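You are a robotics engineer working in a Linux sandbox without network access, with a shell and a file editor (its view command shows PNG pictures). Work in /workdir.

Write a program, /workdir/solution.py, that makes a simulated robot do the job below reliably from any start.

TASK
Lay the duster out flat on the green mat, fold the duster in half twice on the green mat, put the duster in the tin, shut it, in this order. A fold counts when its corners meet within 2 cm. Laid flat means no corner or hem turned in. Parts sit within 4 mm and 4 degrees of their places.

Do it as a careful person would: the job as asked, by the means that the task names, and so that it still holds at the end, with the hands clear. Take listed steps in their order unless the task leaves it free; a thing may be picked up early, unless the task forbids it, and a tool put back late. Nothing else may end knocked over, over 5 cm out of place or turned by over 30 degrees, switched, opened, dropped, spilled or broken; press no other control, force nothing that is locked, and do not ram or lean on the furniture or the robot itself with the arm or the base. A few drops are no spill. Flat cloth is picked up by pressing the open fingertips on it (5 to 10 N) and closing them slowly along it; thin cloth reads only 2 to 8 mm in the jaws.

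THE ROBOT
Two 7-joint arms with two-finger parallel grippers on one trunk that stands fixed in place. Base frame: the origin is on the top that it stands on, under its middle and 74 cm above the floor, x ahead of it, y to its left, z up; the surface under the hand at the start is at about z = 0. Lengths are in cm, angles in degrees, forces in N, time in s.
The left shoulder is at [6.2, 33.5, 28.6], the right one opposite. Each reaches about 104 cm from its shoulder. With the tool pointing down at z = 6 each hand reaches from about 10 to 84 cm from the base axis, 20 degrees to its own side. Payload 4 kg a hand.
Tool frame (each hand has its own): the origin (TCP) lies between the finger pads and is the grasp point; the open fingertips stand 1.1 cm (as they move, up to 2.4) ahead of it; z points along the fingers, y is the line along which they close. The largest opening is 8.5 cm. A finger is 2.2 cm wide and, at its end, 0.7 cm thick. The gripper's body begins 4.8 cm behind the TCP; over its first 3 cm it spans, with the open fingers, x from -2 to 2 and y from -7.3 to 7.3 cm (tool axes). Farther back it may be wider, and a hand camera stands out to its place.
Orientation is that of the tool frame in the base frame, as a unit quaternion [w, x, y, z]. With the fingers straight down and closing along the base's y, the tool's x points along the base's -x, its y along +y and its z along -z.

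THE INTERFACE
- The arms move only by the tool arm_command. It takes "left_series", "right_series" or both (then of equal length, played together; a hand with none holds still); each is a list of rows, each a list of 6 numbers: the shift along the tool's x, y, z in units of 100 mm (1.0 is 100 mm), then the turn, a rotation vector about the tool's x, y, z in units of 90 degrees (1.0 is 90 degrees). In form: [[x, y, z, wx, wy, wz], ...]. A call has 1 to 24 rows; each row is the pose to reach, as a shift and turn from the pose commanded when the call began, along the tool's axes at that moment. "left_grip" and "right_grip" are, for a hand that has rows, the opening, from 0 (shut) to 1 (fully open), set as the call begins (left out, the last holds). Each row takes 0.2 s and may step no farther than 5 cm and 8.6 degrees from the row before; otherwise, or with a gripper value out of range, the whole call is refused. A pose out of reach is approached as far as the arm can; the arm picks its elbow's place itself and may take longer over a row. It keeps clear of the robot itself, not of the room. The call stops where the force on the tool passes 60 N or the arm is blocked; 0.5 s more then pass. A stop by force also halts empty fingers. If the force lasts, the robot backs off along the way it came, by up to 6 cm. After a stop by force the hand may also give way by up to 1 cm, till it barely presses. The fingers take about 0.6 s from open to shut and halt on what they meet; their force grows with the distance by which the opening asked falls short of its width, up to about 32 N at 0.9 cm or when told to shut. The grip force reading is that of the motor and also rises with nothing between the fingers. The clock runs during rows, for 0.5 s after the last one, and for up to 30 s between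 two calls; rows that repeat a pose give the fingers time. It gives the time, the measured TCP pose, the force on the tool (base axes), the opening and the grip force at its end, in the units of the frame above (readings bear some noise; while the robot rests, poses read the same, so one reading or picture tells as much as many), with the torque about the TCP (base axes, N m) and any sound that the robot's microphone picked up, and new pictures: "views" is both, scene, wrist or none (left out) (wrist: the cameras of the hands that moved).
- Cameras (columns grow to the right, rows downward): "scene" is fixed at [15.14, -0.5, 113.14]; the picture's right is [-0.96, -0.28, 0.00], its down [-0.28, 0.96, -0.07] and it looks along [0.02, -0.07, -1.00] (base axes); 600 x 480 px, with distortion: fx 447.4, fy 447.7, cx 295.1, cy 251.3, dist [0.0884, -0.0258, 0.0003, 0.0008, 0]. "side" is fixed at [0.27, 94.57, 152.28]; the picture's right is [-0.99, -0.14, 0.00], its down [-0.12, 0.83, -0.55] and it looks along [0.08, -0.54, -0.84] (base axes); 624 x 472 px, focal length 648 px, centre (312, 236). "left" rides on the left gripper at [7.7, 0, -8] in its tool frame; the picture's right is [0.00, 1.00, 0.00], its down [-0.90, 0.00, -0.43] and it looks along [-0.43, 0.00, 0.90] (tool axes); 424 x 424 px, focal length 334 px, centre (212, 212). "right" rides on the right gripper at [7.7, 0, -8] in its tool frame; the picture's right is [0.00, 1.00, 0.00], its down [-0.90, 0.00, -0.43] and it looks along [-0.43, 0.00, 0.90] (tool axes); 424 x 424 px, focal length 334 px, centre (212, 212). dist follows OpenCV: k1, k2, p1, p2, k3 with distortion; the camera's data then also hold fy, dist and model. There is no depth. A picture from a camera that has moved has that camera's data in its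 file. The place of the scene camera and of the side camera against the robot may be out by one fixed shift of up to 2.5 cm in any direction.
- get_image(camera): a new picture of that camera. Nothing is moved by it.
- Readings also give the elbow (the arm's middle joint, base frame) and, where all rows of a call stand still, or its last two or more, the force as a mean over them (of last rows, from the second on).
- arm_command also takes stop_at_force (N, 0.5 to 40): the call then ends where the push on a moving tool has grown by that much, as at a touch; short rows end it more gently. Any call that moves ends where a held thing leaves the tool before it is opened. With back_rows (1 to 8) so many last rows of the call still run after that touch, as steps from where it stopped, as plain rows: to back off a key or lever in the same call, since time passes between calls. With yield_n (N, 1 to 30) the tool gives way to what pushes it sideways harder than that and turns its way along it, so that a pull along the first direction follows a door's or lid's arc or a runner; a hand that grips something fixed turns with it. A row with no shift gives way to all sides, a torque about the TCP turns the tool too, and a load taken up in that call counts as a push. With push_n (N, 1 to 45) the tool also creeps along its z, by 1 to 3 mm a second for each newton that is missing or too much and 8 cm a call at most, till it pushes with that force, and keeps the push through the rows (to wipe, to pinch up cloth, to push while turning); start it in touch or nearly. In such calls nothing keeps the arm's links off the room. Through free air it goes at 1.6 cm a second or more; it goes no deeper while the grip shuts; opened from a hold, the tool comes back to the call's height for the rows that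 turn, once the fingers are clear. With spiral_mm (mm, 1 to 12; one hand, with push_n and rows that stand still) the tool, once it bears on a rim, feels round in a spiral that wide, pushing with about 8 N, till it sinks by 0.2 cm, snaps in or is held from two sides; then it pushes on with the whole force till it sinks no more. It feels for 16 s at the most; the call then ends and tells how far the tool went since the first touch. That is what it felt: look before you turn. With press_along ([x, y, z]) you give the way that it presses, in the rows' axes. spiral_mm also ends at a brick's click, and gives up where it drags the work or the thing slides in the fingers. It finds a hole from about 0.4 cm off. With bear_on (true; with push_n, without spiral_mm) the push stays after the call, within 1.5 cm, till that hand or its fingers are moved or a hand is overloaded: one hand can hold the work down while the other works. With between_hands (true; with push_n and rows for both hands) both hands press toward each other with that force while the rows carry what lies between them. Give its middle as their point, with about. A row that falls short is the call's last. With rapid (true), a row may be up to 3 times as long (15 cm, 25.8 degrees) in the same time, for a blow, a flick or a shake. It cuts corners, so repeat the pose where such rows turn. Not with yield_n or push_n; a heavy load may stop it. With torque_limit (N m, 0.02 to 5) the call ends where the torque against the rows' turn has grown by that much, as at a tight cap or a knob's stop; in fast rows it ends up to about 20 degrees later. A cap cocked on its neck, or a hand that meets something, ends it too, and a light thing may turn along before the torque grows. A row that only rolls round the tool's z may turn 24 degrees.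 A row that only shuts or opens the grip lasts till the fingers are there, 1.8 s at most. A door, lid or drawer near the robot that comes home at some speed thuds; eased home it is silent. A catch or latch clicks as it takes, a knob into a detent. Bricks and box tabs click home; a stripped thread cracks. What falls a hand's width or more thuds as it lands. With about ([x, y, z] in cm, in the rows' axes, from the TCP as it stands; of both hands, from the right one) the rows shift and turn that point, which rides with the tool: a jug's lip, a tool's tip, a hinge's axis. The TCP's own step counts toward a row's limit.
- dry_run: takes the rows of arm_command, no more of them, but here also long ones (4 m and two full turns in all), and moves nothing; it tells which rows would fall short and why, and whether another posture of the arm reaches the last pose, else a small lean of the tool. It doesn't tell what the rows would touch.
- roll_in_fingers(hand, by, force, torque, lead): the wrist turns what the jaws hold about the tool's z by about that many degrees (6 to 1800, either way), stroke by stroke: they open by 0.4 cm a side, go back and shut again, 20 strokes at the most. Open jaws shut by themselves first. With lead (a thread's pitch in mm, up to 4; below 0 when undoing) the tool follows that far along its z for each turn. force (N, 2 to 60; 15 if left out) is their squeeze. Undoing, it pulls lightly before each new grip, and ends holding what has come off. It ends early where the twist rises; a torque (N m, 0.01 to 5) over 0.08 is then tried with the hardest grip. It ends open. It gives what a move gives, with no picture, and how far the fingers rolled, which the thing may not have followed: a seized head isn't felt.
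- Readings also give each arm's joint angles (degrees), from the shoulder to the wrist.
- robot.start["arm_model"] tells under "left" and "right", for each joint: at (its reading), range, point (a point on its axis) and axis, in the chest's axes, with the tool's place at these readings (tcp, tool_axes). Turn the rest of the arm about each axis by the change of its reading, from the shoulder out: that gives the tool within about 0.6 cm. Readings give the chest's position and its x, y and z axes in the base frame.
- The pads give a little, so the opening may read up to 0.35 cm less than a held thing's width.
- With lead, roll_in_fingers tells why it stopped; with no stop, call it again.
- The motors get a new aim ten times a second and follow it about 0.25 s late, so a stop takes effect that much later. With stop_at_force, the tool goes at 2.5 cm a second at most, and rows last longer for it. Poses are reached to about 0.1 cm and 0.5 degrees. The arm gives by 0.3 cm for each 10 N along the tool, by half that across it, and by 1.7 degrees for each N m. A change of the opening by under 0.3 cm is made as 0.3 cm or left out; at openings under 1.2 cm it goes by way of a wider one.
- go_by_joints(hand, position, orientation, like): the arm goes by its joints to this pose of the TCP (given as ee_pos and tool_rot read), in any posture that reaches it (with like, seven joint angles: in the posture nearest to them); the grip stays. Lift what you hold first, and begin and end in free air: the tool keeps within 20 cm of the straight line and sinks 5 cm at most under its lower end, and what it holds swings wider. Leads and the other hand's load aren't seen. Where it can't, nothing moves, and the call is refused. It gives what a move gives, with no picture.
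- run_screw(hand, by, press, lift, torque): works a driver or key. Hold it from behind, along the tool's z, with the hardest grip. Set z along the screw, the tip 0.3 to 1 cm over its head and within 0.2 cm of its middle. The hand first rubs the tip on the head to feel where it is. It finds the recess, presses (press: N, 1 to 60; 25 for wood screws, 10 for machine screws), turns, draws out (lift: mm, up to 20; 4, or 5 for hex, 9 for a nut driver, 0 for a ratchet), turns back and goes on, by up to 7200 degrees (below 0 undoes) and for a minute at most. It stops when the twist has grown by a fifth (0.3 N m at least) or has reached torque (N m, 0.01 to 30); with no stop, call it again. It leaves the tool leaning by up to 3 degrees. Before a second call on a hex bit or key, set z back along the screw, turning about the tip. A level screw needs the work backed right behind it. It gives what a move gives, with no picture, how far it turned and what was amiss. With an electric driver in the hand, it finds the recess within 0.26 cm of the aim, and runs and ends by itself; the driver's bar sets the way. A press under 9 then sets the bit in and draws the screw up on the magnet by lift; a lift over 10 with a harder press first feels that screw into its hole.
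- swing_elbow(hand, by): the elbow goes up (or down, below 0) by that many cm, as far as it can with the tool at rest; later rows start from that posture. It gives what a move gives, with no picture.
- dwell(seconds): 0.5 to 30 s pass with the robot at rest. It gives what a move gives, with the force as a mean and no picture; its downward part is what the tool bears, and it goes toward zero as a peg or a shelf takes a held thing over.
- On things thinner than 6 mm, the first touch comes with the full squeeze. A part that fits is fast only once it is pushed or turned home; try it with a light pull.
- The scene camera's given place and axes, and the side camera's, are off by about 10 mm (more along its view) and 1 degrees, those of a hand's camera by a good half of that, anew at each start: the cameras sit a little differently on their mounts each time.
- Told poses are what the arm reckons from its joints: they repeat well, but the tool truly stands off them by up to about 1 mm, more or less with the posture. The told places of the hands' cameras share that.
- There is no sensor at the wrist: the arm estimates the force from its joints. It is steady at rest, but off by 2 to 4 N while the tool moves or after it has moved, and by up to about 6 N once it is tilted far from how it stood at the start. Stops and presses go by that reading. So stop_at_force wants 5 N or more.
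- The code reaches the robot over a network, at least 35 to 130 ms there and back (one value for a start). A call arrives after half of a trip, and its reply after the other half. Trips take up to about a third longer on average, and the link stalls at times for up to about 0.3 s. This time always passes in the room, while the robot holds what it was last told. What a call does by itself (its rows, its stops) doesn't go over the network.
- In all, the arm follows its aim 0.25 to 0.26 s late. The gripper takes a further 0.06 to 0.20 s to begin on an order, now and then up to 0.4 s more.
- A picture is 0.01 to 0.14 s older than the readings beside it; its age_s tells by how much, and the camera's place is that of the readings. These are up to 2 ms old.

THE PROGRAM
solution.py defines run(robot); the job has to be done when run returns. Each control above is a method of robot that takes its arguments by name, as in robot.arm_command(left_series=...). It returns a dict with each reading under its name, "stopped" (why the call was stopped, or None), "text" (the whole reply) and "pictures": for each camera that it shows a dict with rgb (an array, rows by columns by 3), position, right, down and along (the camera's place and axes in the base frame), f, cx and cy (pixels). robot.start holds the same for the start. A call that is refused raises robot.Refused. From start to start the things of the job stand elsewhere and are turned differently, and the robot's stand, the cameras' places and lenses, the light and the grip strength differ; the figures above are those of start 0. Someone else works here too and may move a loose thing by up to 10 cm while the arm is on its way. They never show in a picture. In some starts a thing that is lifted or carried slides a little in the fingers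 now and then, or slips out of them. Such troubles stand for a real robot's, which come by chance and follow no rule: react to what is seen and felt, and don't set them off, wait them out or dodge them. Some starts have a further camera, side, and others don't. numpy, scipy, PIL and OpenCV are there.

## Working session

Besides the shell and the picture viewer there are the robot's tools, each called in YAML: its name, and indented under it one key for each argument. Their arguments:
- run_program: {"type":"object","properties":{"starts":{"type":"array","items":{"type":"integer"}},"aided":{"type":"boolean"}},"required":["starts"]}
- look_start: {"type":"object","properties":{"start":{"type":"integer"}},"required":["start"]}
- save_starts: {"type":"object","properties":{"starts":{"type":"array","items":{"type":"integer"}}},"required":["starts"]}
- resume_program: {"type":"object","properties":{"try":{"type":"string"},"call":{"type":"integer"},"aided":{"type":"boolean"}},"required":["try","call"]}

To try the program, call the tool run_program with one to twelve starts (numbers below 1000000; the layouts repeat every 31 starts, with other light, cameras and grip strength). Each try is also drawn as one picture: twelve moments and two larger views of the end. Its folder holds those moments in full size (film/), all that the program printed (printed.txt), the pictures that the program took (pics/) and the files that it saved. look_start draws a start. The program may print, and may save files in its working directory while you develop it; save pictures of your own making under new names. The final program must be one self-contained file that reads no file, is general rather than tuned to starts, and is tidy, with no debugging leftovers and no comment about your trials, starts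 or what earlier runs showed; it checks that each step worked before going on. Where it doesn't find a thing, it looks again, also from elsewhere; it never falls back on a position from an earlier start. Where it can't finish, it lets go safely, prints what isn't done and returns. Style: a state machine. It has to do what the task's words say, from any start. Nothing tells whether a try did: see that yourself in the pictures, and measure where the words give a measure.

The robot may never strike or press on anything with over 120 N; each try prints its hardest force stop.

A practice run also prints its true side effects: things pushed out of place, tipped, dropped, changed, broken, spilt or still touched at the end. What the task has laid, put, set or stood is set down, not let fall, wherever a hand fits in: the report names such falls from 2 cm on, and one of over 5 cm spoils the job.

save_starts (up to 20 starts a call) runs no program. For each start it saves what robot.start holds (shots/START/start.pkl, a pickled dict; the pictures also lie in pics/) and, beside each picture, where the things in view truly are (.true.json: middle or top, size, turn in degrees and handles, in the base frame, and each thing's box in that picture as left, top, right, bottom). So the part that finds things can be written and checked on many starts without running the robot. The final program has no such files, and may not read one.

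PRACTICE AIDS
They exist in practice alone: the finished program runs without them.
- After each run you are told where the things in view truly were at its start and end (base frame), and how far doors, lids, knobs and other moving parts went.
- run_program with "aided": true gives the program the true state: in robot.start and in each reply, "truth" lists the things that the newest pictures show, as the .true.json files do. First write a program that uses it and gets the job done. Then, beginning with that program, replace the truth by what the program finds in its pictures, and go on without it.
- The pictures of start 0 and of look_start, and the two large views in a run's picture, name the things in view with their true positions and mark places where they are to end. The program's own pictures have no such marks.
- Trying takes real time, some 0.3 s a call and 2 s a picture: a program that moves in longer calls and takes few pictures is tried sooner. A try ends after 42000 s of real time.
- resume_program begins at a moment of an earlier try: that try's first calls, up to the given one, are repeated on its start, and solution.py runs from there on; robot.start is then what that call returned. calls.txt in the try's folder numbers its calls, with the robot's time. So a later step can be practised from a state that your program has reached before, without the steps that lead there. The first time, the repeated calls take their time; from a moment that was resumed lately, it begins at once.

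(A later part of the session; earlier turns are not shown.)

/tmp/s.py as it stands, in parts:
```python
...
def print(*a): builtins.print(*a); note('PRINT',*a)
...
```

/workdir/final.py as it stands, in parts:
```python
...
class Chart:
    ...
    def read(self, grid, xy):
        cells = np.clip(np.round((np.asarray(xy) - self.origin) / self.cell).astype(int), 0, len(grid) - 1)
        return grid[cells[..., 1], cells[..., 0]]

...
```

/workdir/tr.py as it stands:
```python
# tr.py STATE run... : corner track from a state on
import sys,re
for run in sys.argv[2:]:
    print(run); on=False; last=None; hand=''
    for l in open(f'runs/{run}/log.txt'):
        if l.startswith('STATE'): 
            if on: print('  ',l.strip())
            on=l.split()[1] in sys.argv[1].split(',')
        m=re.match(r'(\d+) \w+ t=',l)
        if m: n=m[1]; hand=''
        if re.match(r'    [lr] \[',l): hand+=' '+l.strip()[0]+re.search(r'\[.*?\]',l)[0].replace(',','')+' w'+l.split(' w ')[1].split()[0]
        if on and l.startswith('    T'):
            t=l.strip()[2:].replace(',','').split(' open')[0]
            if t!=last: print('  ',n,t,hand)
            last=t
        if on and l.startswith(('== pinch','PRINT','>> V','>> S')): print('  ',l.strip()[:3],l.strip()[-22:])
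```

```bash
cd /workdir; python3 tr.py fold_twice 037_start8 037_start26 036_start0 036_start3 036_start6 037_start13;  python3 c.py 7 240 037_start8 $(ls runs/037_start8/*.pkl | sed 's/.*\/r//;s/.pkl//' | awk '$1>160 && $1<181 {printf "%dw ",$1}') 036_start3 $(ls runs/036_start3/*.pkl | sed 's/.*\/r//;s/.pkl//' | awk '$1>153 && $1<174 {printf "%dw ",$1}')
```

```text
037_start8
   145 [[17.0 1.3 0.5] [17.2 1.2 1.1] [16.8 28.7 1.6] [16.7 28.9 0.3]] top 1.6  r[24.4 9.87 37.85] w8.5
   >>  >> V2 2 8.5 1 3 -1 0
   ==  3.00 6 181.22] -> True
   160 [[18.1 1.3 0.7] [18.2 1.3 1.3] [16.9 28.6 1.6] [16.7 28.9 0.3]] top 9.4  r[23.31 0.02 4.41] w5.47
   161 [[19.0 1.8 0.3] [18.4 2.4 0.3] [16.9 28.6 1.6] [16.7 28.9 0.3]] top 9.4  r[23.19 4.62 4.42] w5.47
   163 [[18.7 1.8 0.3] [18.4 1.6 0.4] [16.8 28.6 1.5] [16.7 28.9 0.3]] top 9.4  r[23.37 3.3 3.52] w2.45
   167 [[18.2 1.3 0.9] [17.8 1.3 1.0] [16.8 28.6 1.6] [16.7 28.9 0.3]] top 3.3  r[23.38 3.3 3.52] w2.45
   169 [[17.9 1.4 1.3] [17.4 1.3 2.1] [16.8 28.5 1.5] [16.7 28.9 0.3]] top 3.2  r[23.28 2.49 2.8] w0.25
   ==   pinch -> scooped 0.25
   173 [[17.3 14.4 11.8] [17.2 16.0 12.3] [16.8 28.4 1.5] [16.7 28.8 0.3]] top 12.5  r[23.04 14.6 12.12] w0.25
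   174 [[17.5 26.4 4.3] [17.0 27.4 4.0] [16.8 28.5 1.5] [16.7 28.9 0.3]] top 4.6  r[22.87 25.86 4.25] w0.25
   175 [[17.2 27.7 3.1] [17.1 28.2 3.3] [16.8 28.5 1.4] [16.7 28.9 0.3]] top 3.5  r[22.83 25.87 4.26] w3.46
   176 [[16.9 28.3 0.9] [16.6 28.8 0.7] [16.6 28.6 0.5] [16.7 28.9 0.3]] top 1.6  r[22.35 30.87 3.57] w3.46
   STATE check_folds after call 177
037_start26
   136 [[16.8 1.6 0.4] [17.1 1.3 1.4] [17.1 29.0 1.4] [17.1 29.5 0.5]] top 1.8  r[24.47 10.02 37.87] w8.51
   >>  >> V2 2 7.5 2 3 -0.5 0
   ==  .00 6.50 None] -> True
   149 [[16.9 1.6 0.4] [17.2 1.3 1.2] [17.0 29.0 1.3] [17.1 29.5 0.4]] top 7.9  r[23.56 0.5 4.42] w5.51
   150 [[16.9 1.6 0.4] [17.2 1.4 1.1] [17.0 29.0 1.3] [17.1 29.5 0.4]] top 7.9  r[23.49 4.99 4.44] w5.51
   152 [[16.8 1.6 0.4] [17.1 1.4 1.1] [17.0 29.0 1.3] [17.1 29.5 0.4]] top 7.9  r[23.7 3.59 3.6] w2.51
   156 [[16.8 1.6 0.7] [17.1 1.4 1.3] [17.0 28.9 1.3] [17.1 29.5 0.4]] top 3.5  r[23.71 3.61 3.62] w2.51
   158 [[16.8 1.8 1.2] [17.2 1.5 1.5] [17.0 28.9 1.3] [17.1 29.5 0.4]] top 3.5  r[23.65 2.92 2.86] w0.23
   ==   pinch -> scooped 0.23
   162 [[16.7 15.6 12.0] [17.0 17.5 12.0] [17.0 28.9 1.3] [17.1 29.5 0.4]] top 12.7  r[23.55 15.04 12.06] w0.23
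   163 [[17.0 28.1 3.8] [16.7 28.4 3.8] [17.1 29.2 0.8] [17.1 29.5 0.4]] top 5.0  r[23.51 26.44 4.43] w0.23
   164 [[16.8 28.9 2.2] [16.8 29.3 2.2] [17.0 29.2 0.7] [17.1 29.5 0.4]] top 3.3  r[23.5 26.47 4.41] w3.43
   165 [[16.5 29.1 1.0] [16.6 29.6 0.7] [17.0 29.2 0.5] [17.1 29.5 0.3]] top 1.7  r[22.99 31.29 3.52] w3.43
   STATE check_folds after call 166
036_start0
   130 [[17.1 1.3 0.5] [17.5 1.2 1.2] [17.3 28.7 1.9] [17.7 28.1 1.3]] top 1.9  r[24.47 9.81 37.83] w8.52
   >>  >> V2 2 8.5 0 3 -1 1
   ==  0 7.50 180.91] -> True
   145 [[17.1 1.3 0.5] [17.3 1.3 1.1] [17.3 28.7 1.9] [17.7 28.1 1.3]] top 8.7  r[23.45 0.02 4.36] w5.52
   150 [[18.4 0.8 1.1] [18.4 0.8 1.4] [17.3 27.7 1.9] [17.7 27.1 1.3]] top 8.7  r[23.56 2.51 3.04] w0.44
   154 [[18.3 0.7 1.1] [18.2 0.9 1.4] [17.4 27.5 1.9] [17.8 26.9 1.3]] top 4.0  r[23.52 2.36 2.81] w0.28
   ==   pinch -> scooped 0.28
   158 [[17.0 14.4 11.6] [17.0 15.1 11.8] [17.4 27.5 1.9] [17.8 26.9 1.3]] top 13.7  r[23.23 14.56 12.15] w0.28
   159 [[17.7 23.6 4.8] [18.3 29.3 3.2] [17.2 27.3 1.9] [17.7 26.9 1.3]] top 6.2  r[23.05 26.28 4.53] w0.28
   160 [[17.9 29.0 3.8] [18.2 29.4 3.5] [17.3 27.3 1.9] [17.7 27.0 1.3]] top 4.4  r[23.05 26.22 4.51] w3.36
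   161 [[17.3 29.5 1.2] [17.4 29.8 0.6] [17.3 27.4 1.9] [17.7 27.0 1.2]] top 2.0  r[22.44 30.9 3.57] w3.36
   STATE check_folds after call 162
036_start3
   138 [[17.5 1.6 1.0] [16.9 1.5 1.0] [17.1 28.8 1.2] [17.1 29.1 0.5]] top 2.1  r[24.53 9.91 37.9] w8.52
   >>  >> V2 2 8.5 1 3 -1 1
   ==  3.00 6 179.65] -> True
   153 [[17.7 1.5 0.3] [17.6 1.4 0.4] [17.1 28.8 1.2] [17.1 29.1 0.5]] top 8.7  r[22.99 0.4 4.4] w5.52
   154 [[18.9 1.8 0.3] [18.4 1.9 0.7] [17.1 28.8 1.2] [17.1 29.1 0.5]] top 8.5  r[23.12 4.75 4.43] w5.52
   158 [[21.3 2.0 0.3] [20.3 1.6 3.9] [17.0 27.5 1.1] [17.1 27.9 0.4]] top 8.5  r[23.27 2.78 2.99] w0.36
   162 [[21.3 2.0 0.3] [20.2 1.5 3.6] [17.0 27.4 1.1] [17.1 27.9 0.4]] top 3.6  r[23.21 2.71 2.83] w0.36
   ==   pinch -> scooped 0.36
   166 [[21.2 12.4 10.6] [21.2 17.7 11.9] [17.0 27.4 1.1] [17.1 27.9 0.4]] top 13.1  r[23.12 14.73 12.01] w0.36
   167 [[22.3 23.4 3.6] [20.5 28.3 2.7] [17.1 27.6 0.9] [17.1 27.9 0.5]] top 5.3  r[23.34 26.02 4.33] w0.32
   168 [[21.0 20.8 0.8] [20.7 29.4 1.9] [17.1 27.6 0.9] [17.1 27.9 0.5]] top 4.4  r[23.34 26.04 4.32] w3.44
   169 [[19.5 29.2 3.7] [19.4 29.5 0.3] [17.0 27.5 0.8] [17.1 27.9 0.4]] top 3.7  r[22.76 30.87 3.48] w3.44
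   STATE check_folds after call 170
036_start6
   142 [[17.0 1.3 0.3] [17.3 1.0 1.4] [17.1 28.7 1.7] [18.4 27.6 0.7]] top 1.9  r[24.43 9.93 37.83] w8.51
   >>  >> V2 2 7.5 1 3 -0.5 1
   ==  3.00 6 179.84] -> True
   157 [[17.0 1.3 0.3] [17.2 1.2 1.3] [17.1 28.7 1.7] [18.4 27.6 0.7]] top 7.9  r[23.68 0.06 4.42] w5.51
   158 [[17.0 1.3 0.3] [17.1 1.2 1.3] [17.1 28.7 1.7] [18.4 27.6 0.7]] top 7.9  r[23.74 4.51 4.4] w5.51
   162 [[17.8 1.0 0.7] [17.7 1.1 1.5] [17.1 28.2 1.7] [18.4 27.1 0.7]] top 7.8  r[23.86 2.56 2.99] w0.43
   166 [[17.8 0.9 0.6] [17.6 1.1 1.6] [17.2 28.0 1.7] [18.5 26.9 0.7]] top 3.8  r[23.8 2.4 2.82] w0.23
   ==   pinch -> scooped 0.23
   170 [[16.9 15.2 11.3] [17.1 16.1 11.7] [17.2 28.0 1.7] [18.5 26.9 0.7]] top 13.6  r[23.89 14.69 12.22] w0.23
   171 [[16.9 25.9 3.6] [18.5 29.6 2.5] [17.0 28.1 1.0] [18.4 27.0 0.5]] top 5.8  r[23.83 26.15 4.34] w0.23
   172 [[17.9 29.1 2.8] [18.0 29.6 2.7] [17.0 28.1 1.0] [18.4 27.0 0.5]] top 4.3  r[23.8 26.14 4.32] w3.43
   173 [[17.3 29.5 0.8] [17.4 29.9 0.3] [17.0 28.1 0.7] [18.4 27.0 0.5]] top 1.8  r[23.37 31.09 3.64] w3.43
   STATE check_folds after call 174
037_start13
   130 [[16.9 1.8 0.3] [17.0 1.5 0.3] [17.1 28.9 0.6] [17.2 29.5 0.3]] top 1.3  r[24.45 9.83 37.87] w8.53
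   >>  >> V2 3.2 9 0 3 -1 1
   ==  0 7.50 180.57] -> True
   145 [[17.1 1.7 0.4] [17.2 1.6 0.5] [17.1 28.9 0.7] [17.2 29.5 0.3]] top 8.9  r[23.19 0.22 4.39] w5.52
   146 [[19.0 2.4 2.0] [19.3 2.3 2.2] [17.1 28.9 0.7] [17.2 29.5 0.3]] top 8.8  r[23.14 4.64 4.44] w5.52
   150 [[19.7 2.4 0.3] [19.3 2.5 0.4] [17.1 28.9 0.7] [17.2 29.5 0.3]] top 8.8  r[23.39 2.57 2.88] w0.0
   154 [[19.7 2.5 0.3] [19.3 2.5 0.4] [17.1 28.9 0.8] [17.2 29.5 0.3]] top 4.1  r[23.4 2.57 2.89] w0.0
   ==  = pinch -> scooped 0.0
   >>  >> V2 2 9.5 0 3 -1 1
   ==  0 7.50 178.39] -> True
   176 [[21.0 3.3 0.3] [17.5 7.0 1.2] [17.1 28.9 0.9] [17.3 29.5 0.4]] top 10.8  r[22.54 4.18 4.45] w5.52
   177 [[22.6 7.1 0.3] [18.7 7.9 1.5] [17.2 28.9 0.9] [17.3 29.5 0.4]] top 10.7  r[22.84 7.44 4.28] w5.36
   181 [[22.4 8.7 0.3] [19.2 10.0 0.3] [17.2 28.9 0.8] [17.4 29.5 0.4]] top 10.7  r[22.96 6.43 2.73] w0.0
   185 [[22.4 8.5 0.3] [18.5 9.1 0.9] [17.3 28.9 0.9] [17.4 29.5 0.4]] top 4.4  r[22.96 6.44 2.74] w0.0
   ==  = pinch -> scooped 0.0
```

View /workdir/m.png

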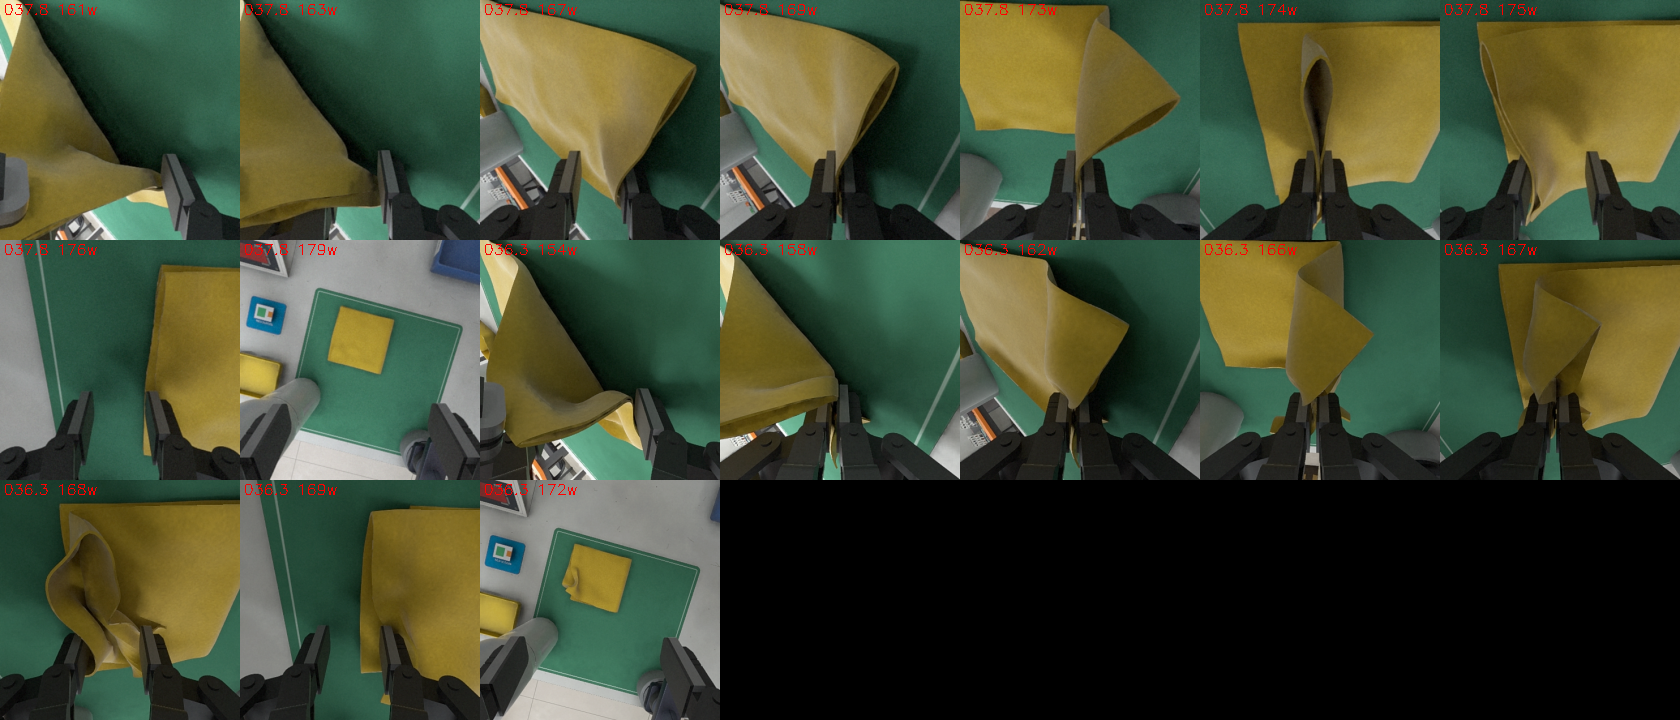

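```bash
cd /workdir; cat > sl.py <<'E'
import re,sys,glob,os
args=[]
for run in sys.argv[1:]:
    L=open(f'runs/{run}/log.txt').read().split('\n'); n=0; k=0
    for i,l in enumerate(L):
        m=re.match(r'(\d+) \w+ t=',l)
        if m: n=int(m[1])
        if l.startswith('>> V2'): on=l[6:]; st=1
        if l.startswith('== pinch [') and l.endswith('True') and 'left' in l and globals().get('st'):
            st=0; args+=[run,f'{n+2}r',f'{n+3}r']; print(run,on,n)
os.system('python3 c.py 6 280 '+' '.join(args))
E
python3 sl.py 037_start8 037_start26 037_start13 036_start6 036_start0 036_start3 037_start24 036_start7 036_start9 037_start18
```

```text
037_start8 2 8.5 1 3 -1 0 158
037_start26 2 7.5 2 3 -0.5 0 147
037_start13 3.2 9 0 3 -1 1 143
037_start13 2 9.5 0 3 -1 1 174
036_start6 2 7.5 1 3 -0.5 1 155
036_start0 2 8.5 0 3 -1 1 143
036_start3 2 8.5 1 3 -1 1 151
037_start24 2 9.5 1 2.6 -1 1 195
037_start24 2 9.5 0 3 -1 1 225
036_start7 2 8.5 2 3 -1 1 166
036_start9 3.2 9 1 3 -1 1 215
037_start18 3.2 9 2 3 -1 1 142
```

View /workdir/m.png

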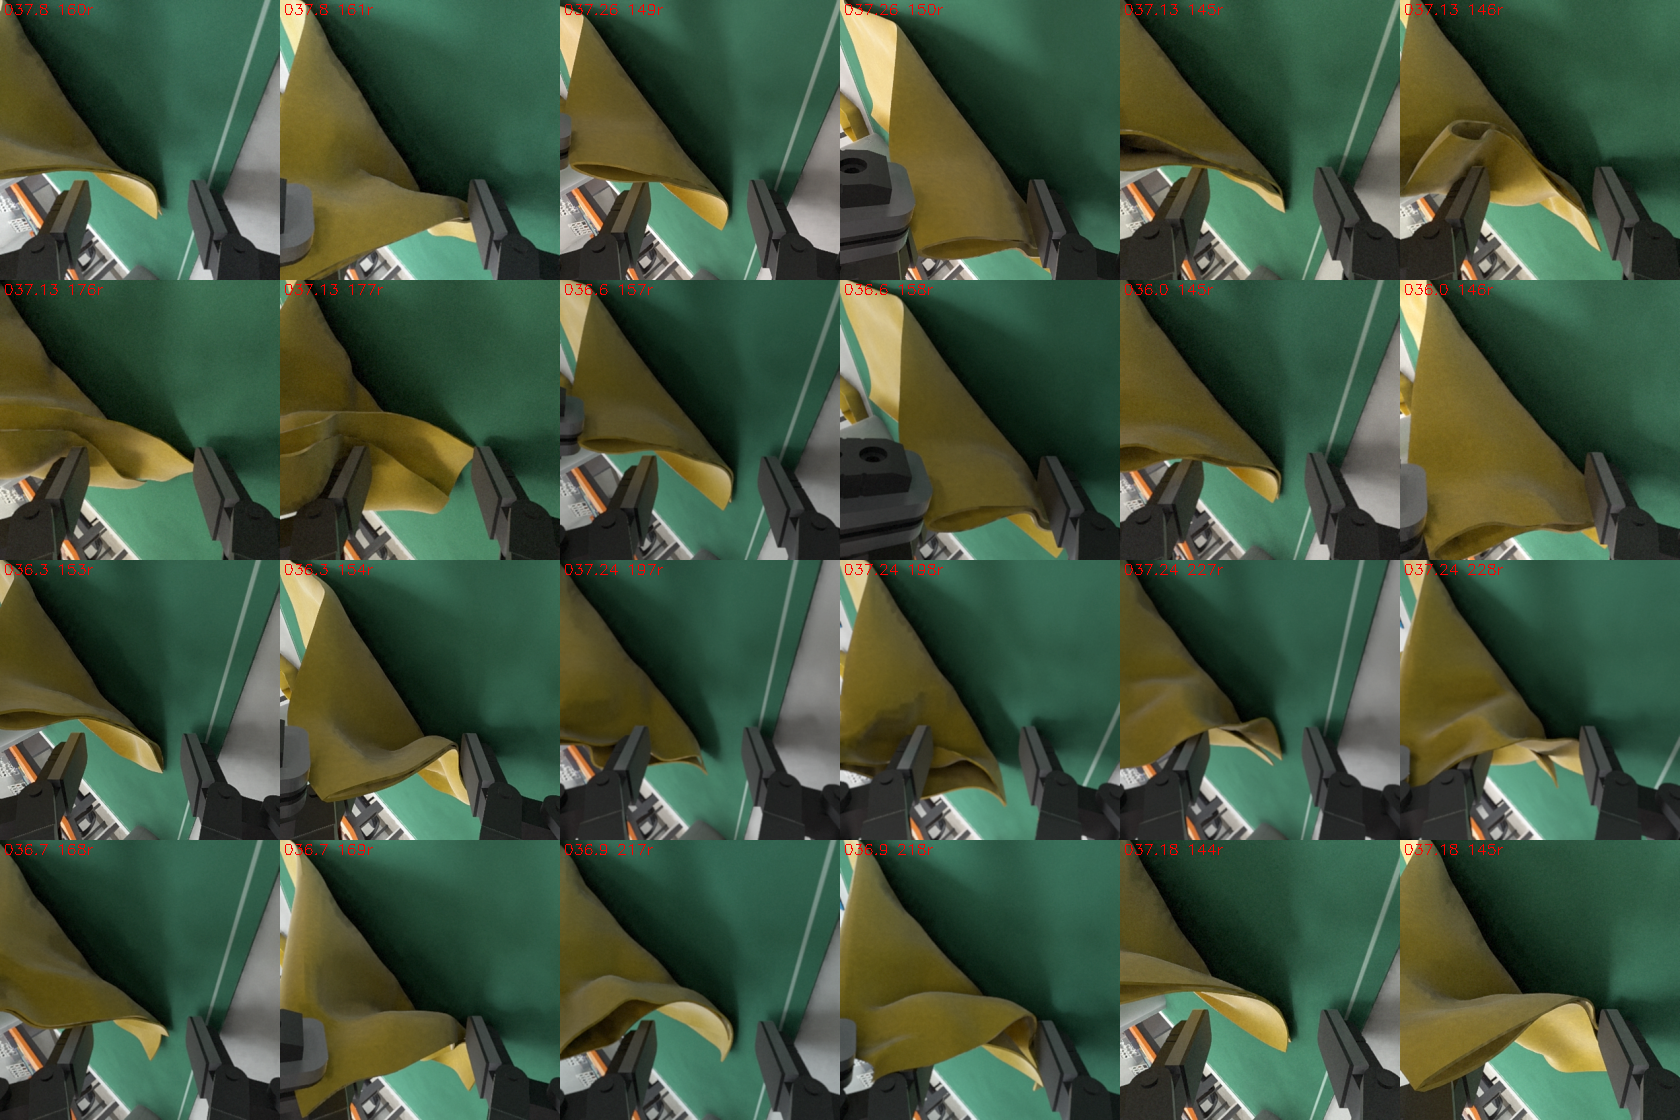

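```bash
cd /workdir; A=20,15,21 python3 st.py 280 6 036_start1:60-204 036_start7:90-131 036_start6:90-143 036_start19:90-152 037_start16:80-190; python3 tr.py fold_once 036_start1 036_start7 036_start6
```

```text
036_start1
   173 [[-1.4 24.1 1.8] [8.3 -0.9 0.3] [33.8 9.7 0.3] [23.8 33.3 1.5]] top 1.8  r[0.83 10.77 13.69] w3.64
   ==  .60 7.50 None] -> True
   185 [[-1.2 22.2 2.1] [7.5 0.4 0.3] [33.7 9.7 0.3] [23.5 33.4 1.7]] top 2.6  l[31.83 23.26 13.83] w3.64
   ==  .60 7.50 None] -> True
   194 [[10.5 5.3 3.1] [12.6 4.9 2.6] [30.0 26.3 4.8] [26.6 26.4 3.5]] top 16.3  l[27.95 23.68 17.34] w0.15 r[13.14 6.05 17.36] w0.2
   196 [[17.9 0.6 2.1] [17.1 2.2 0.5] [18.6 29.9 0.3] [17.7 27.5 2.0]] top 2.1  l[30.4 26.54 3.16] w0.15 r[30.37 3.6 3.03] w0.2
   197 [[17.9 0.6 2.1] [17.1 2.2 0.5] [18.6 29.9 0.3] [17.4 27.5 1.9]] top 2.1  l[30.4 26.54 3.17] w2.24 r[30.35 3.59 3.07] w2.31
   STATE fold_twice after call 198
036_start7
   101 [[8.6 -0.7 0.3] [-1.9 24.5 0.8] [24.1 33.2 0.8] [32.9 7.1 0.3]] top 2.3  r[-0.4 10.63 13.63] w3.55
   ==  .60 7.50 None] -> True
   113 [[7.2 0.1 0.3] [-1.7 22.9 0.7] [23.9 33.2 0.9] [32.6 7.0 0.4]] top 2.5  l[31.56 21.2 13.72] w3.59
   ==  .60 7.50 None] -> True
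   122 [[12.5 5.1 2.7] [11.6 4.5 2.8] [29.0 26.1 2.6] [29.7 25.3 2.5]] top 16.2  l[28.02 23.99 17.27] w0.2 r[13.01 5.92 17.29] w0.2
   124 [[19.5 2.3 1.9] [17.6 1.7 3.2] [17.0 28.8 1.2] [16.9 29.0 0.4]] top 3.2  l[30.34 26.81 3.02] w0.2 r[30.33 3.22 3.13] w0.2
   125 [[19.5 2.3 1.9] [17.5 1.6 3.1] [16.9 28.8 1.2] [16.9 29.0 0.4]] top 3.1  l[30.32 26.81 3.06] w2.3 r[30.28 3.26 3.16] w2.3
   STATE fold_twice after call 126
036_start6
   113 [[7.7 -1.5 0.3] [-1.7 24.4 1.0] [24.4 33.0 0.9] [32.7 7.3 0.3]] top 1.5  r[0.08 10.69 13.6] w3.56
   ==  .60 7.50 None] -> True
   125 [[6.4 -0.4 0.3] [-1.5 22.7 0.9] [24.2 33.0 0.9] [32.4 7.3 0.3]] top 2.7  l[32.09 20.95 13.67] w3.63
   ==  .60 7.50 None] -> True
   134 [[13.1 3.5 2.4] [12.0 4.0 2.7] [28.7 26.2 2.6] [28.6 24.8 3.5]] top 16.2  l[28.16 23.8 17.34] w0.2 r[13.11 6.06 17.29] w0.2
   136 [[17.0 1.3 0.3] [17.3 1.0 1.4] [17.2 28.7 1.8] [18.4 27.6 0.7]] top 2.0  l[30.47 26.75 2.99] w0.2 r[30.4 3.42 3.03] w0.2
   137 [[17.0 1.3 0.3] [17.3 1.0 1.4] [17.1 28.7 1.7] [18.4 27.6 0.7]] top 1.9  l[30.44 26.78 3.06] w2.31 r[30.38 3.42 3.07] w2.28
   STATE fold_twice after call 138
```

View /workdir/m.png

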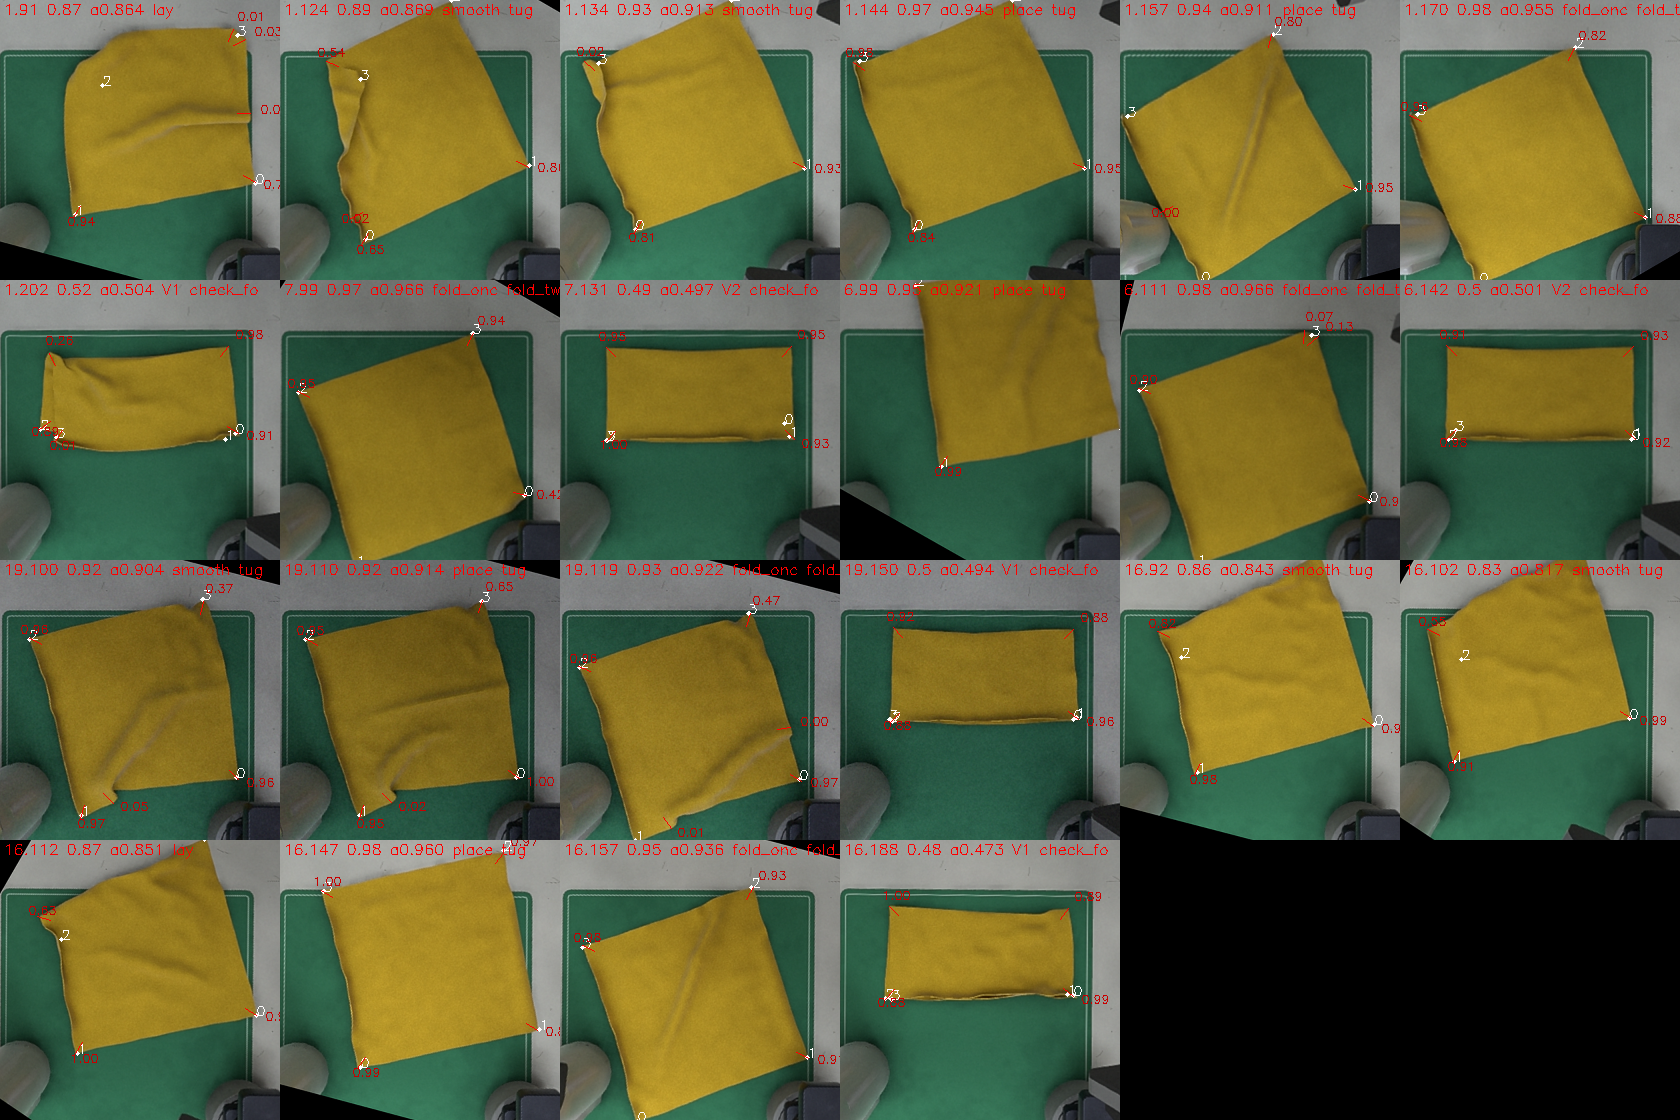

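```bash
cd /workdir; python3 c.py 5 330 036_start7 99w 122r 123r 124r 131w 036_start6 111w 134l 135l 136l 142w; python3 tr.py fold_twice 036_start7; grep -c . runs/037_start17/log.txt; grep -E 'STATE|PRINT|>> (drag|lay|tug|smooth|place)|== pinch' runs/037_start17/log.txt | cut -c1-150
```

```text
036_start7
   131 [[19.5 2.3 1.9] [17.5 1.6 3.1] [16.9 28.8 1.2] [16.9 29.0 0.4]] top 3.1  r[24.37 10.02 37.82] w8.5
   >>  >> V2 2 8.5 2 3 -1 1
   ==  00 6.50 None] -> False
   146 [[17.2 1.6 1.3] [17.1 1.3 1.6] [16.9 28.8 1.1] [16.9 29.0 0.4]] top 1.8  l[29.74 0.97 13.88] w3.0
   ==  00 7.50 None] -> False
   ==  .00 8.50 None] -> True
   168 [[17.7 1.7 1.7] [20.4 1.0 0.6] [16.9 28.3 1.1] [16.9 29.0 0.4]] top 9.4  r[23.2 0.2 4.39] w5.54
   169 [[18.6 2.6 2.0] [20.9 3.0 0.8] [16.9 28.3 1.1] [16.9 29.0 0.4]] top 9.4  r[23.2 4.66 4.38] w5.54
   173 [[19.1 4.3 2.6] [19.9 4.1 2.1] [16.9 28.0 1.3] [16.9 28.8 0.4]] top 9.4  r[23.43 2.69 3.05] w0.31
   177 [[19.0 3.8 2.3] [19.8 4.1 2.0] [16.9 27.9 1.2] [16.9 28.8 0.4]] top 3.3  r[23.29 2.61 2.86] w0.27
   ==   pinch -> scooped 0.27
   179 [[18.4 14.5 7.3] [19.7 15.4 10.3] [16.9 27.9 1.1] [16.9 28.8 0.4]] top 12.7  r[23.17 14.73 12.02] w0.27
   180 [[18.8 22.7 2.5] [20.1 26.9 2.4] [16.8 27.9 1.0] [16.9 28.8 0.4]] top 5.0  r[23.13 26.17 4.43] w0.27
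   181 [[18.7 21.8 2.6] [20.6 28.0 3.2] [16.8 27.9 1.0] [16.9 28.8 0.4]] top 4.6  r[23.13 26.12 4.39] w3.39
   182 [[18.5 25.2 0.6] [20.9 30.0 0.3] [16.8 27.9 1.0] [16.9 28.8 0.4]] top 3.4  r[22.58 30.95 3.49] w3.39
   STATE check_folds after call 183
730
STATE find_things after call 0 t 0.0
STATE make_room after call 21 t 57.6
STATE make_room after call 31 t 79.7
STATE make_room after call 40 t 96.3
STATE spread after call 42 t 99.2
>> drag [. 0]
== pinch [. left [12.4, -8.7, 0.3, -123.7, -1.1, -1.7] 3.60 7.50 None] -> True
PRINT spread: the duster slipped out of the fingers
STATE spread after call 63 t 147.1
>> lay [. Pair(c0.6 along113 {left:Tip([31.2, 34.4] -96 q0.19) right:Tip([41.7, 9.4] 154 q0.97)} {left:[30.9, 31.4, 0.5, 112.7, 3.1, -7.4] right:[38.9
== pinch [. right [39.0, 13.3, 0.3, 98.9, -0.3, 2.0] 4.00 7.00 None] -> True
== pinch [. left [31.2, 31.5, 0.5, 112.7, 3.1, -7.4] 3.60 7.50 None] -> False
== pinch [. left [30.4, 30.5, 0.5, 112.7, 3.1, -7.4] 3.60 8.50 None] -> True
STATE spread after call 116 t 253.1
>> lay [. Pair(c1.1 along14 {left:Tip([38.5, 4.1] 149 q0.95) right:Tip([12.5, -2.4] 59 q0.88)} {left:[33.4, 4.1, 0.3, 13.6, -1.9, -0.5] right:[16.9, -
== pinch [. right [17.0, 0.0, 0.3, 13.9, 1.9, 0.5] 4.00 7.00 None] -> True
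== pinch [. left [33.9, 3.9, 0.3, 13.6, -1.9, -0.5] 4.00 7.00 None] -> True
STATE spread after call 149 t 319.3
>> smooth [. R([22.83, 13.63] 15.4 [27.8, 27.8] t0.0) [Tip([32.5, 30.7] 240 q0.94) Tip([5.8, 23.2] 330 q0.98) Tip([13.2, -3.1] 420 q0.94) Tip([36.2, 4
>> tug [. Tip([36.2, 4.8] 510 q0.00) [3.0, -1.7]]
STATE spread after call 161 t 348.5
>> smooth [. R([31.49, 8.79] 107.2 [27.8, 27.8] t0.0) [Tip([14.3, 18.0] 332 q0.97) Tip([22.2, -8.0] 422 q0.95) Tip([44.1, 0.8] 512 q0.00) Tip([40.7, 2
>> tug [. Tip([14.3, 18.0] 332 q0.97) [-4.1, 2.2]]
STATE spread after call 174 t 375.5
>> lay [. Pair(c1.7 along105 {left:Tip([27.3, 33.3] -112 q0.92) right:Tip([34.5, 6.6] 149 q0.77)} {left:[28.0, 28.3, 0.5, 122.5, 4.3, -6.7] right:[32.
== pinch [. right [32.2, 10.5, 0.3, 103.7, -0.5, 1.9] 4.00 7.00 None] -> True
== pinch [. left [29.5, 27.3, 0.5, 122.5, 4.3, -6.7] 4.00 7.00 None] -> True
PRINT spread: the duster slipped out of the fingers
PRINT ENOUGHTraceback (most recent call last):
  File "/workdir/c.py", line 6, in <module>
    n=int(a.rstrip('lrsdw')); d=ld(run,n); P=d['pictures']
                                ~~^^^^^^^
  File "/workdir/ld.py", line 3, in ld
    d=pickle.load(open(f'/workdir/runs/{run}/r{n:03d}.pkl','rb'))
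                  ~~~~^^^^^^^^^^^^^^^^^^^^^^^^^^^^^^^^^^^^^^^^^^
FileNotFoundError: [Errno 2] No such file or directory: '/workdir/runs/036_start7/r123.pkl'
```

View /workdir/m.png

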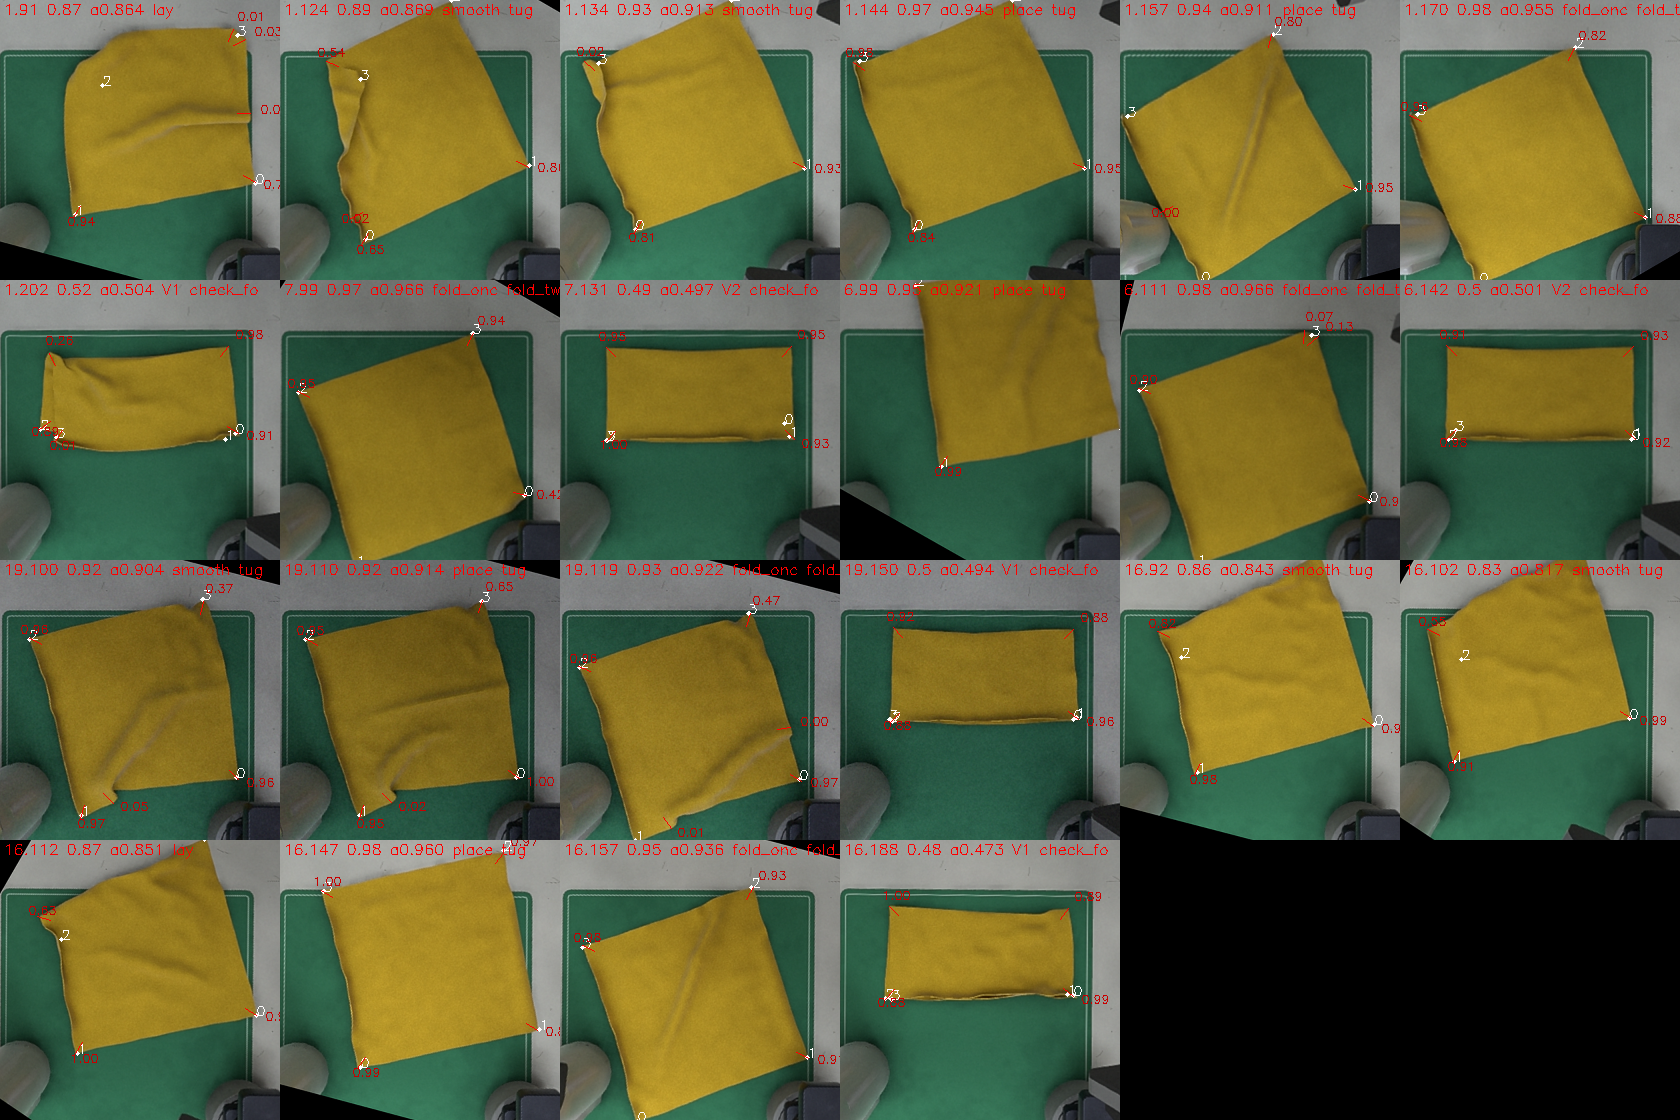

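```bash
cd /workdir; python3 c.py 5 330 036_start7 99w 122r 124r 125r 131w 036_start6 111w 134l 136l 137l 142w; cp m.png m1.png; A=24,12,27 python3 st.py 300 5 037_start17 036_start1:40-125 037_start16:40-95
```

```text
(no output)
```

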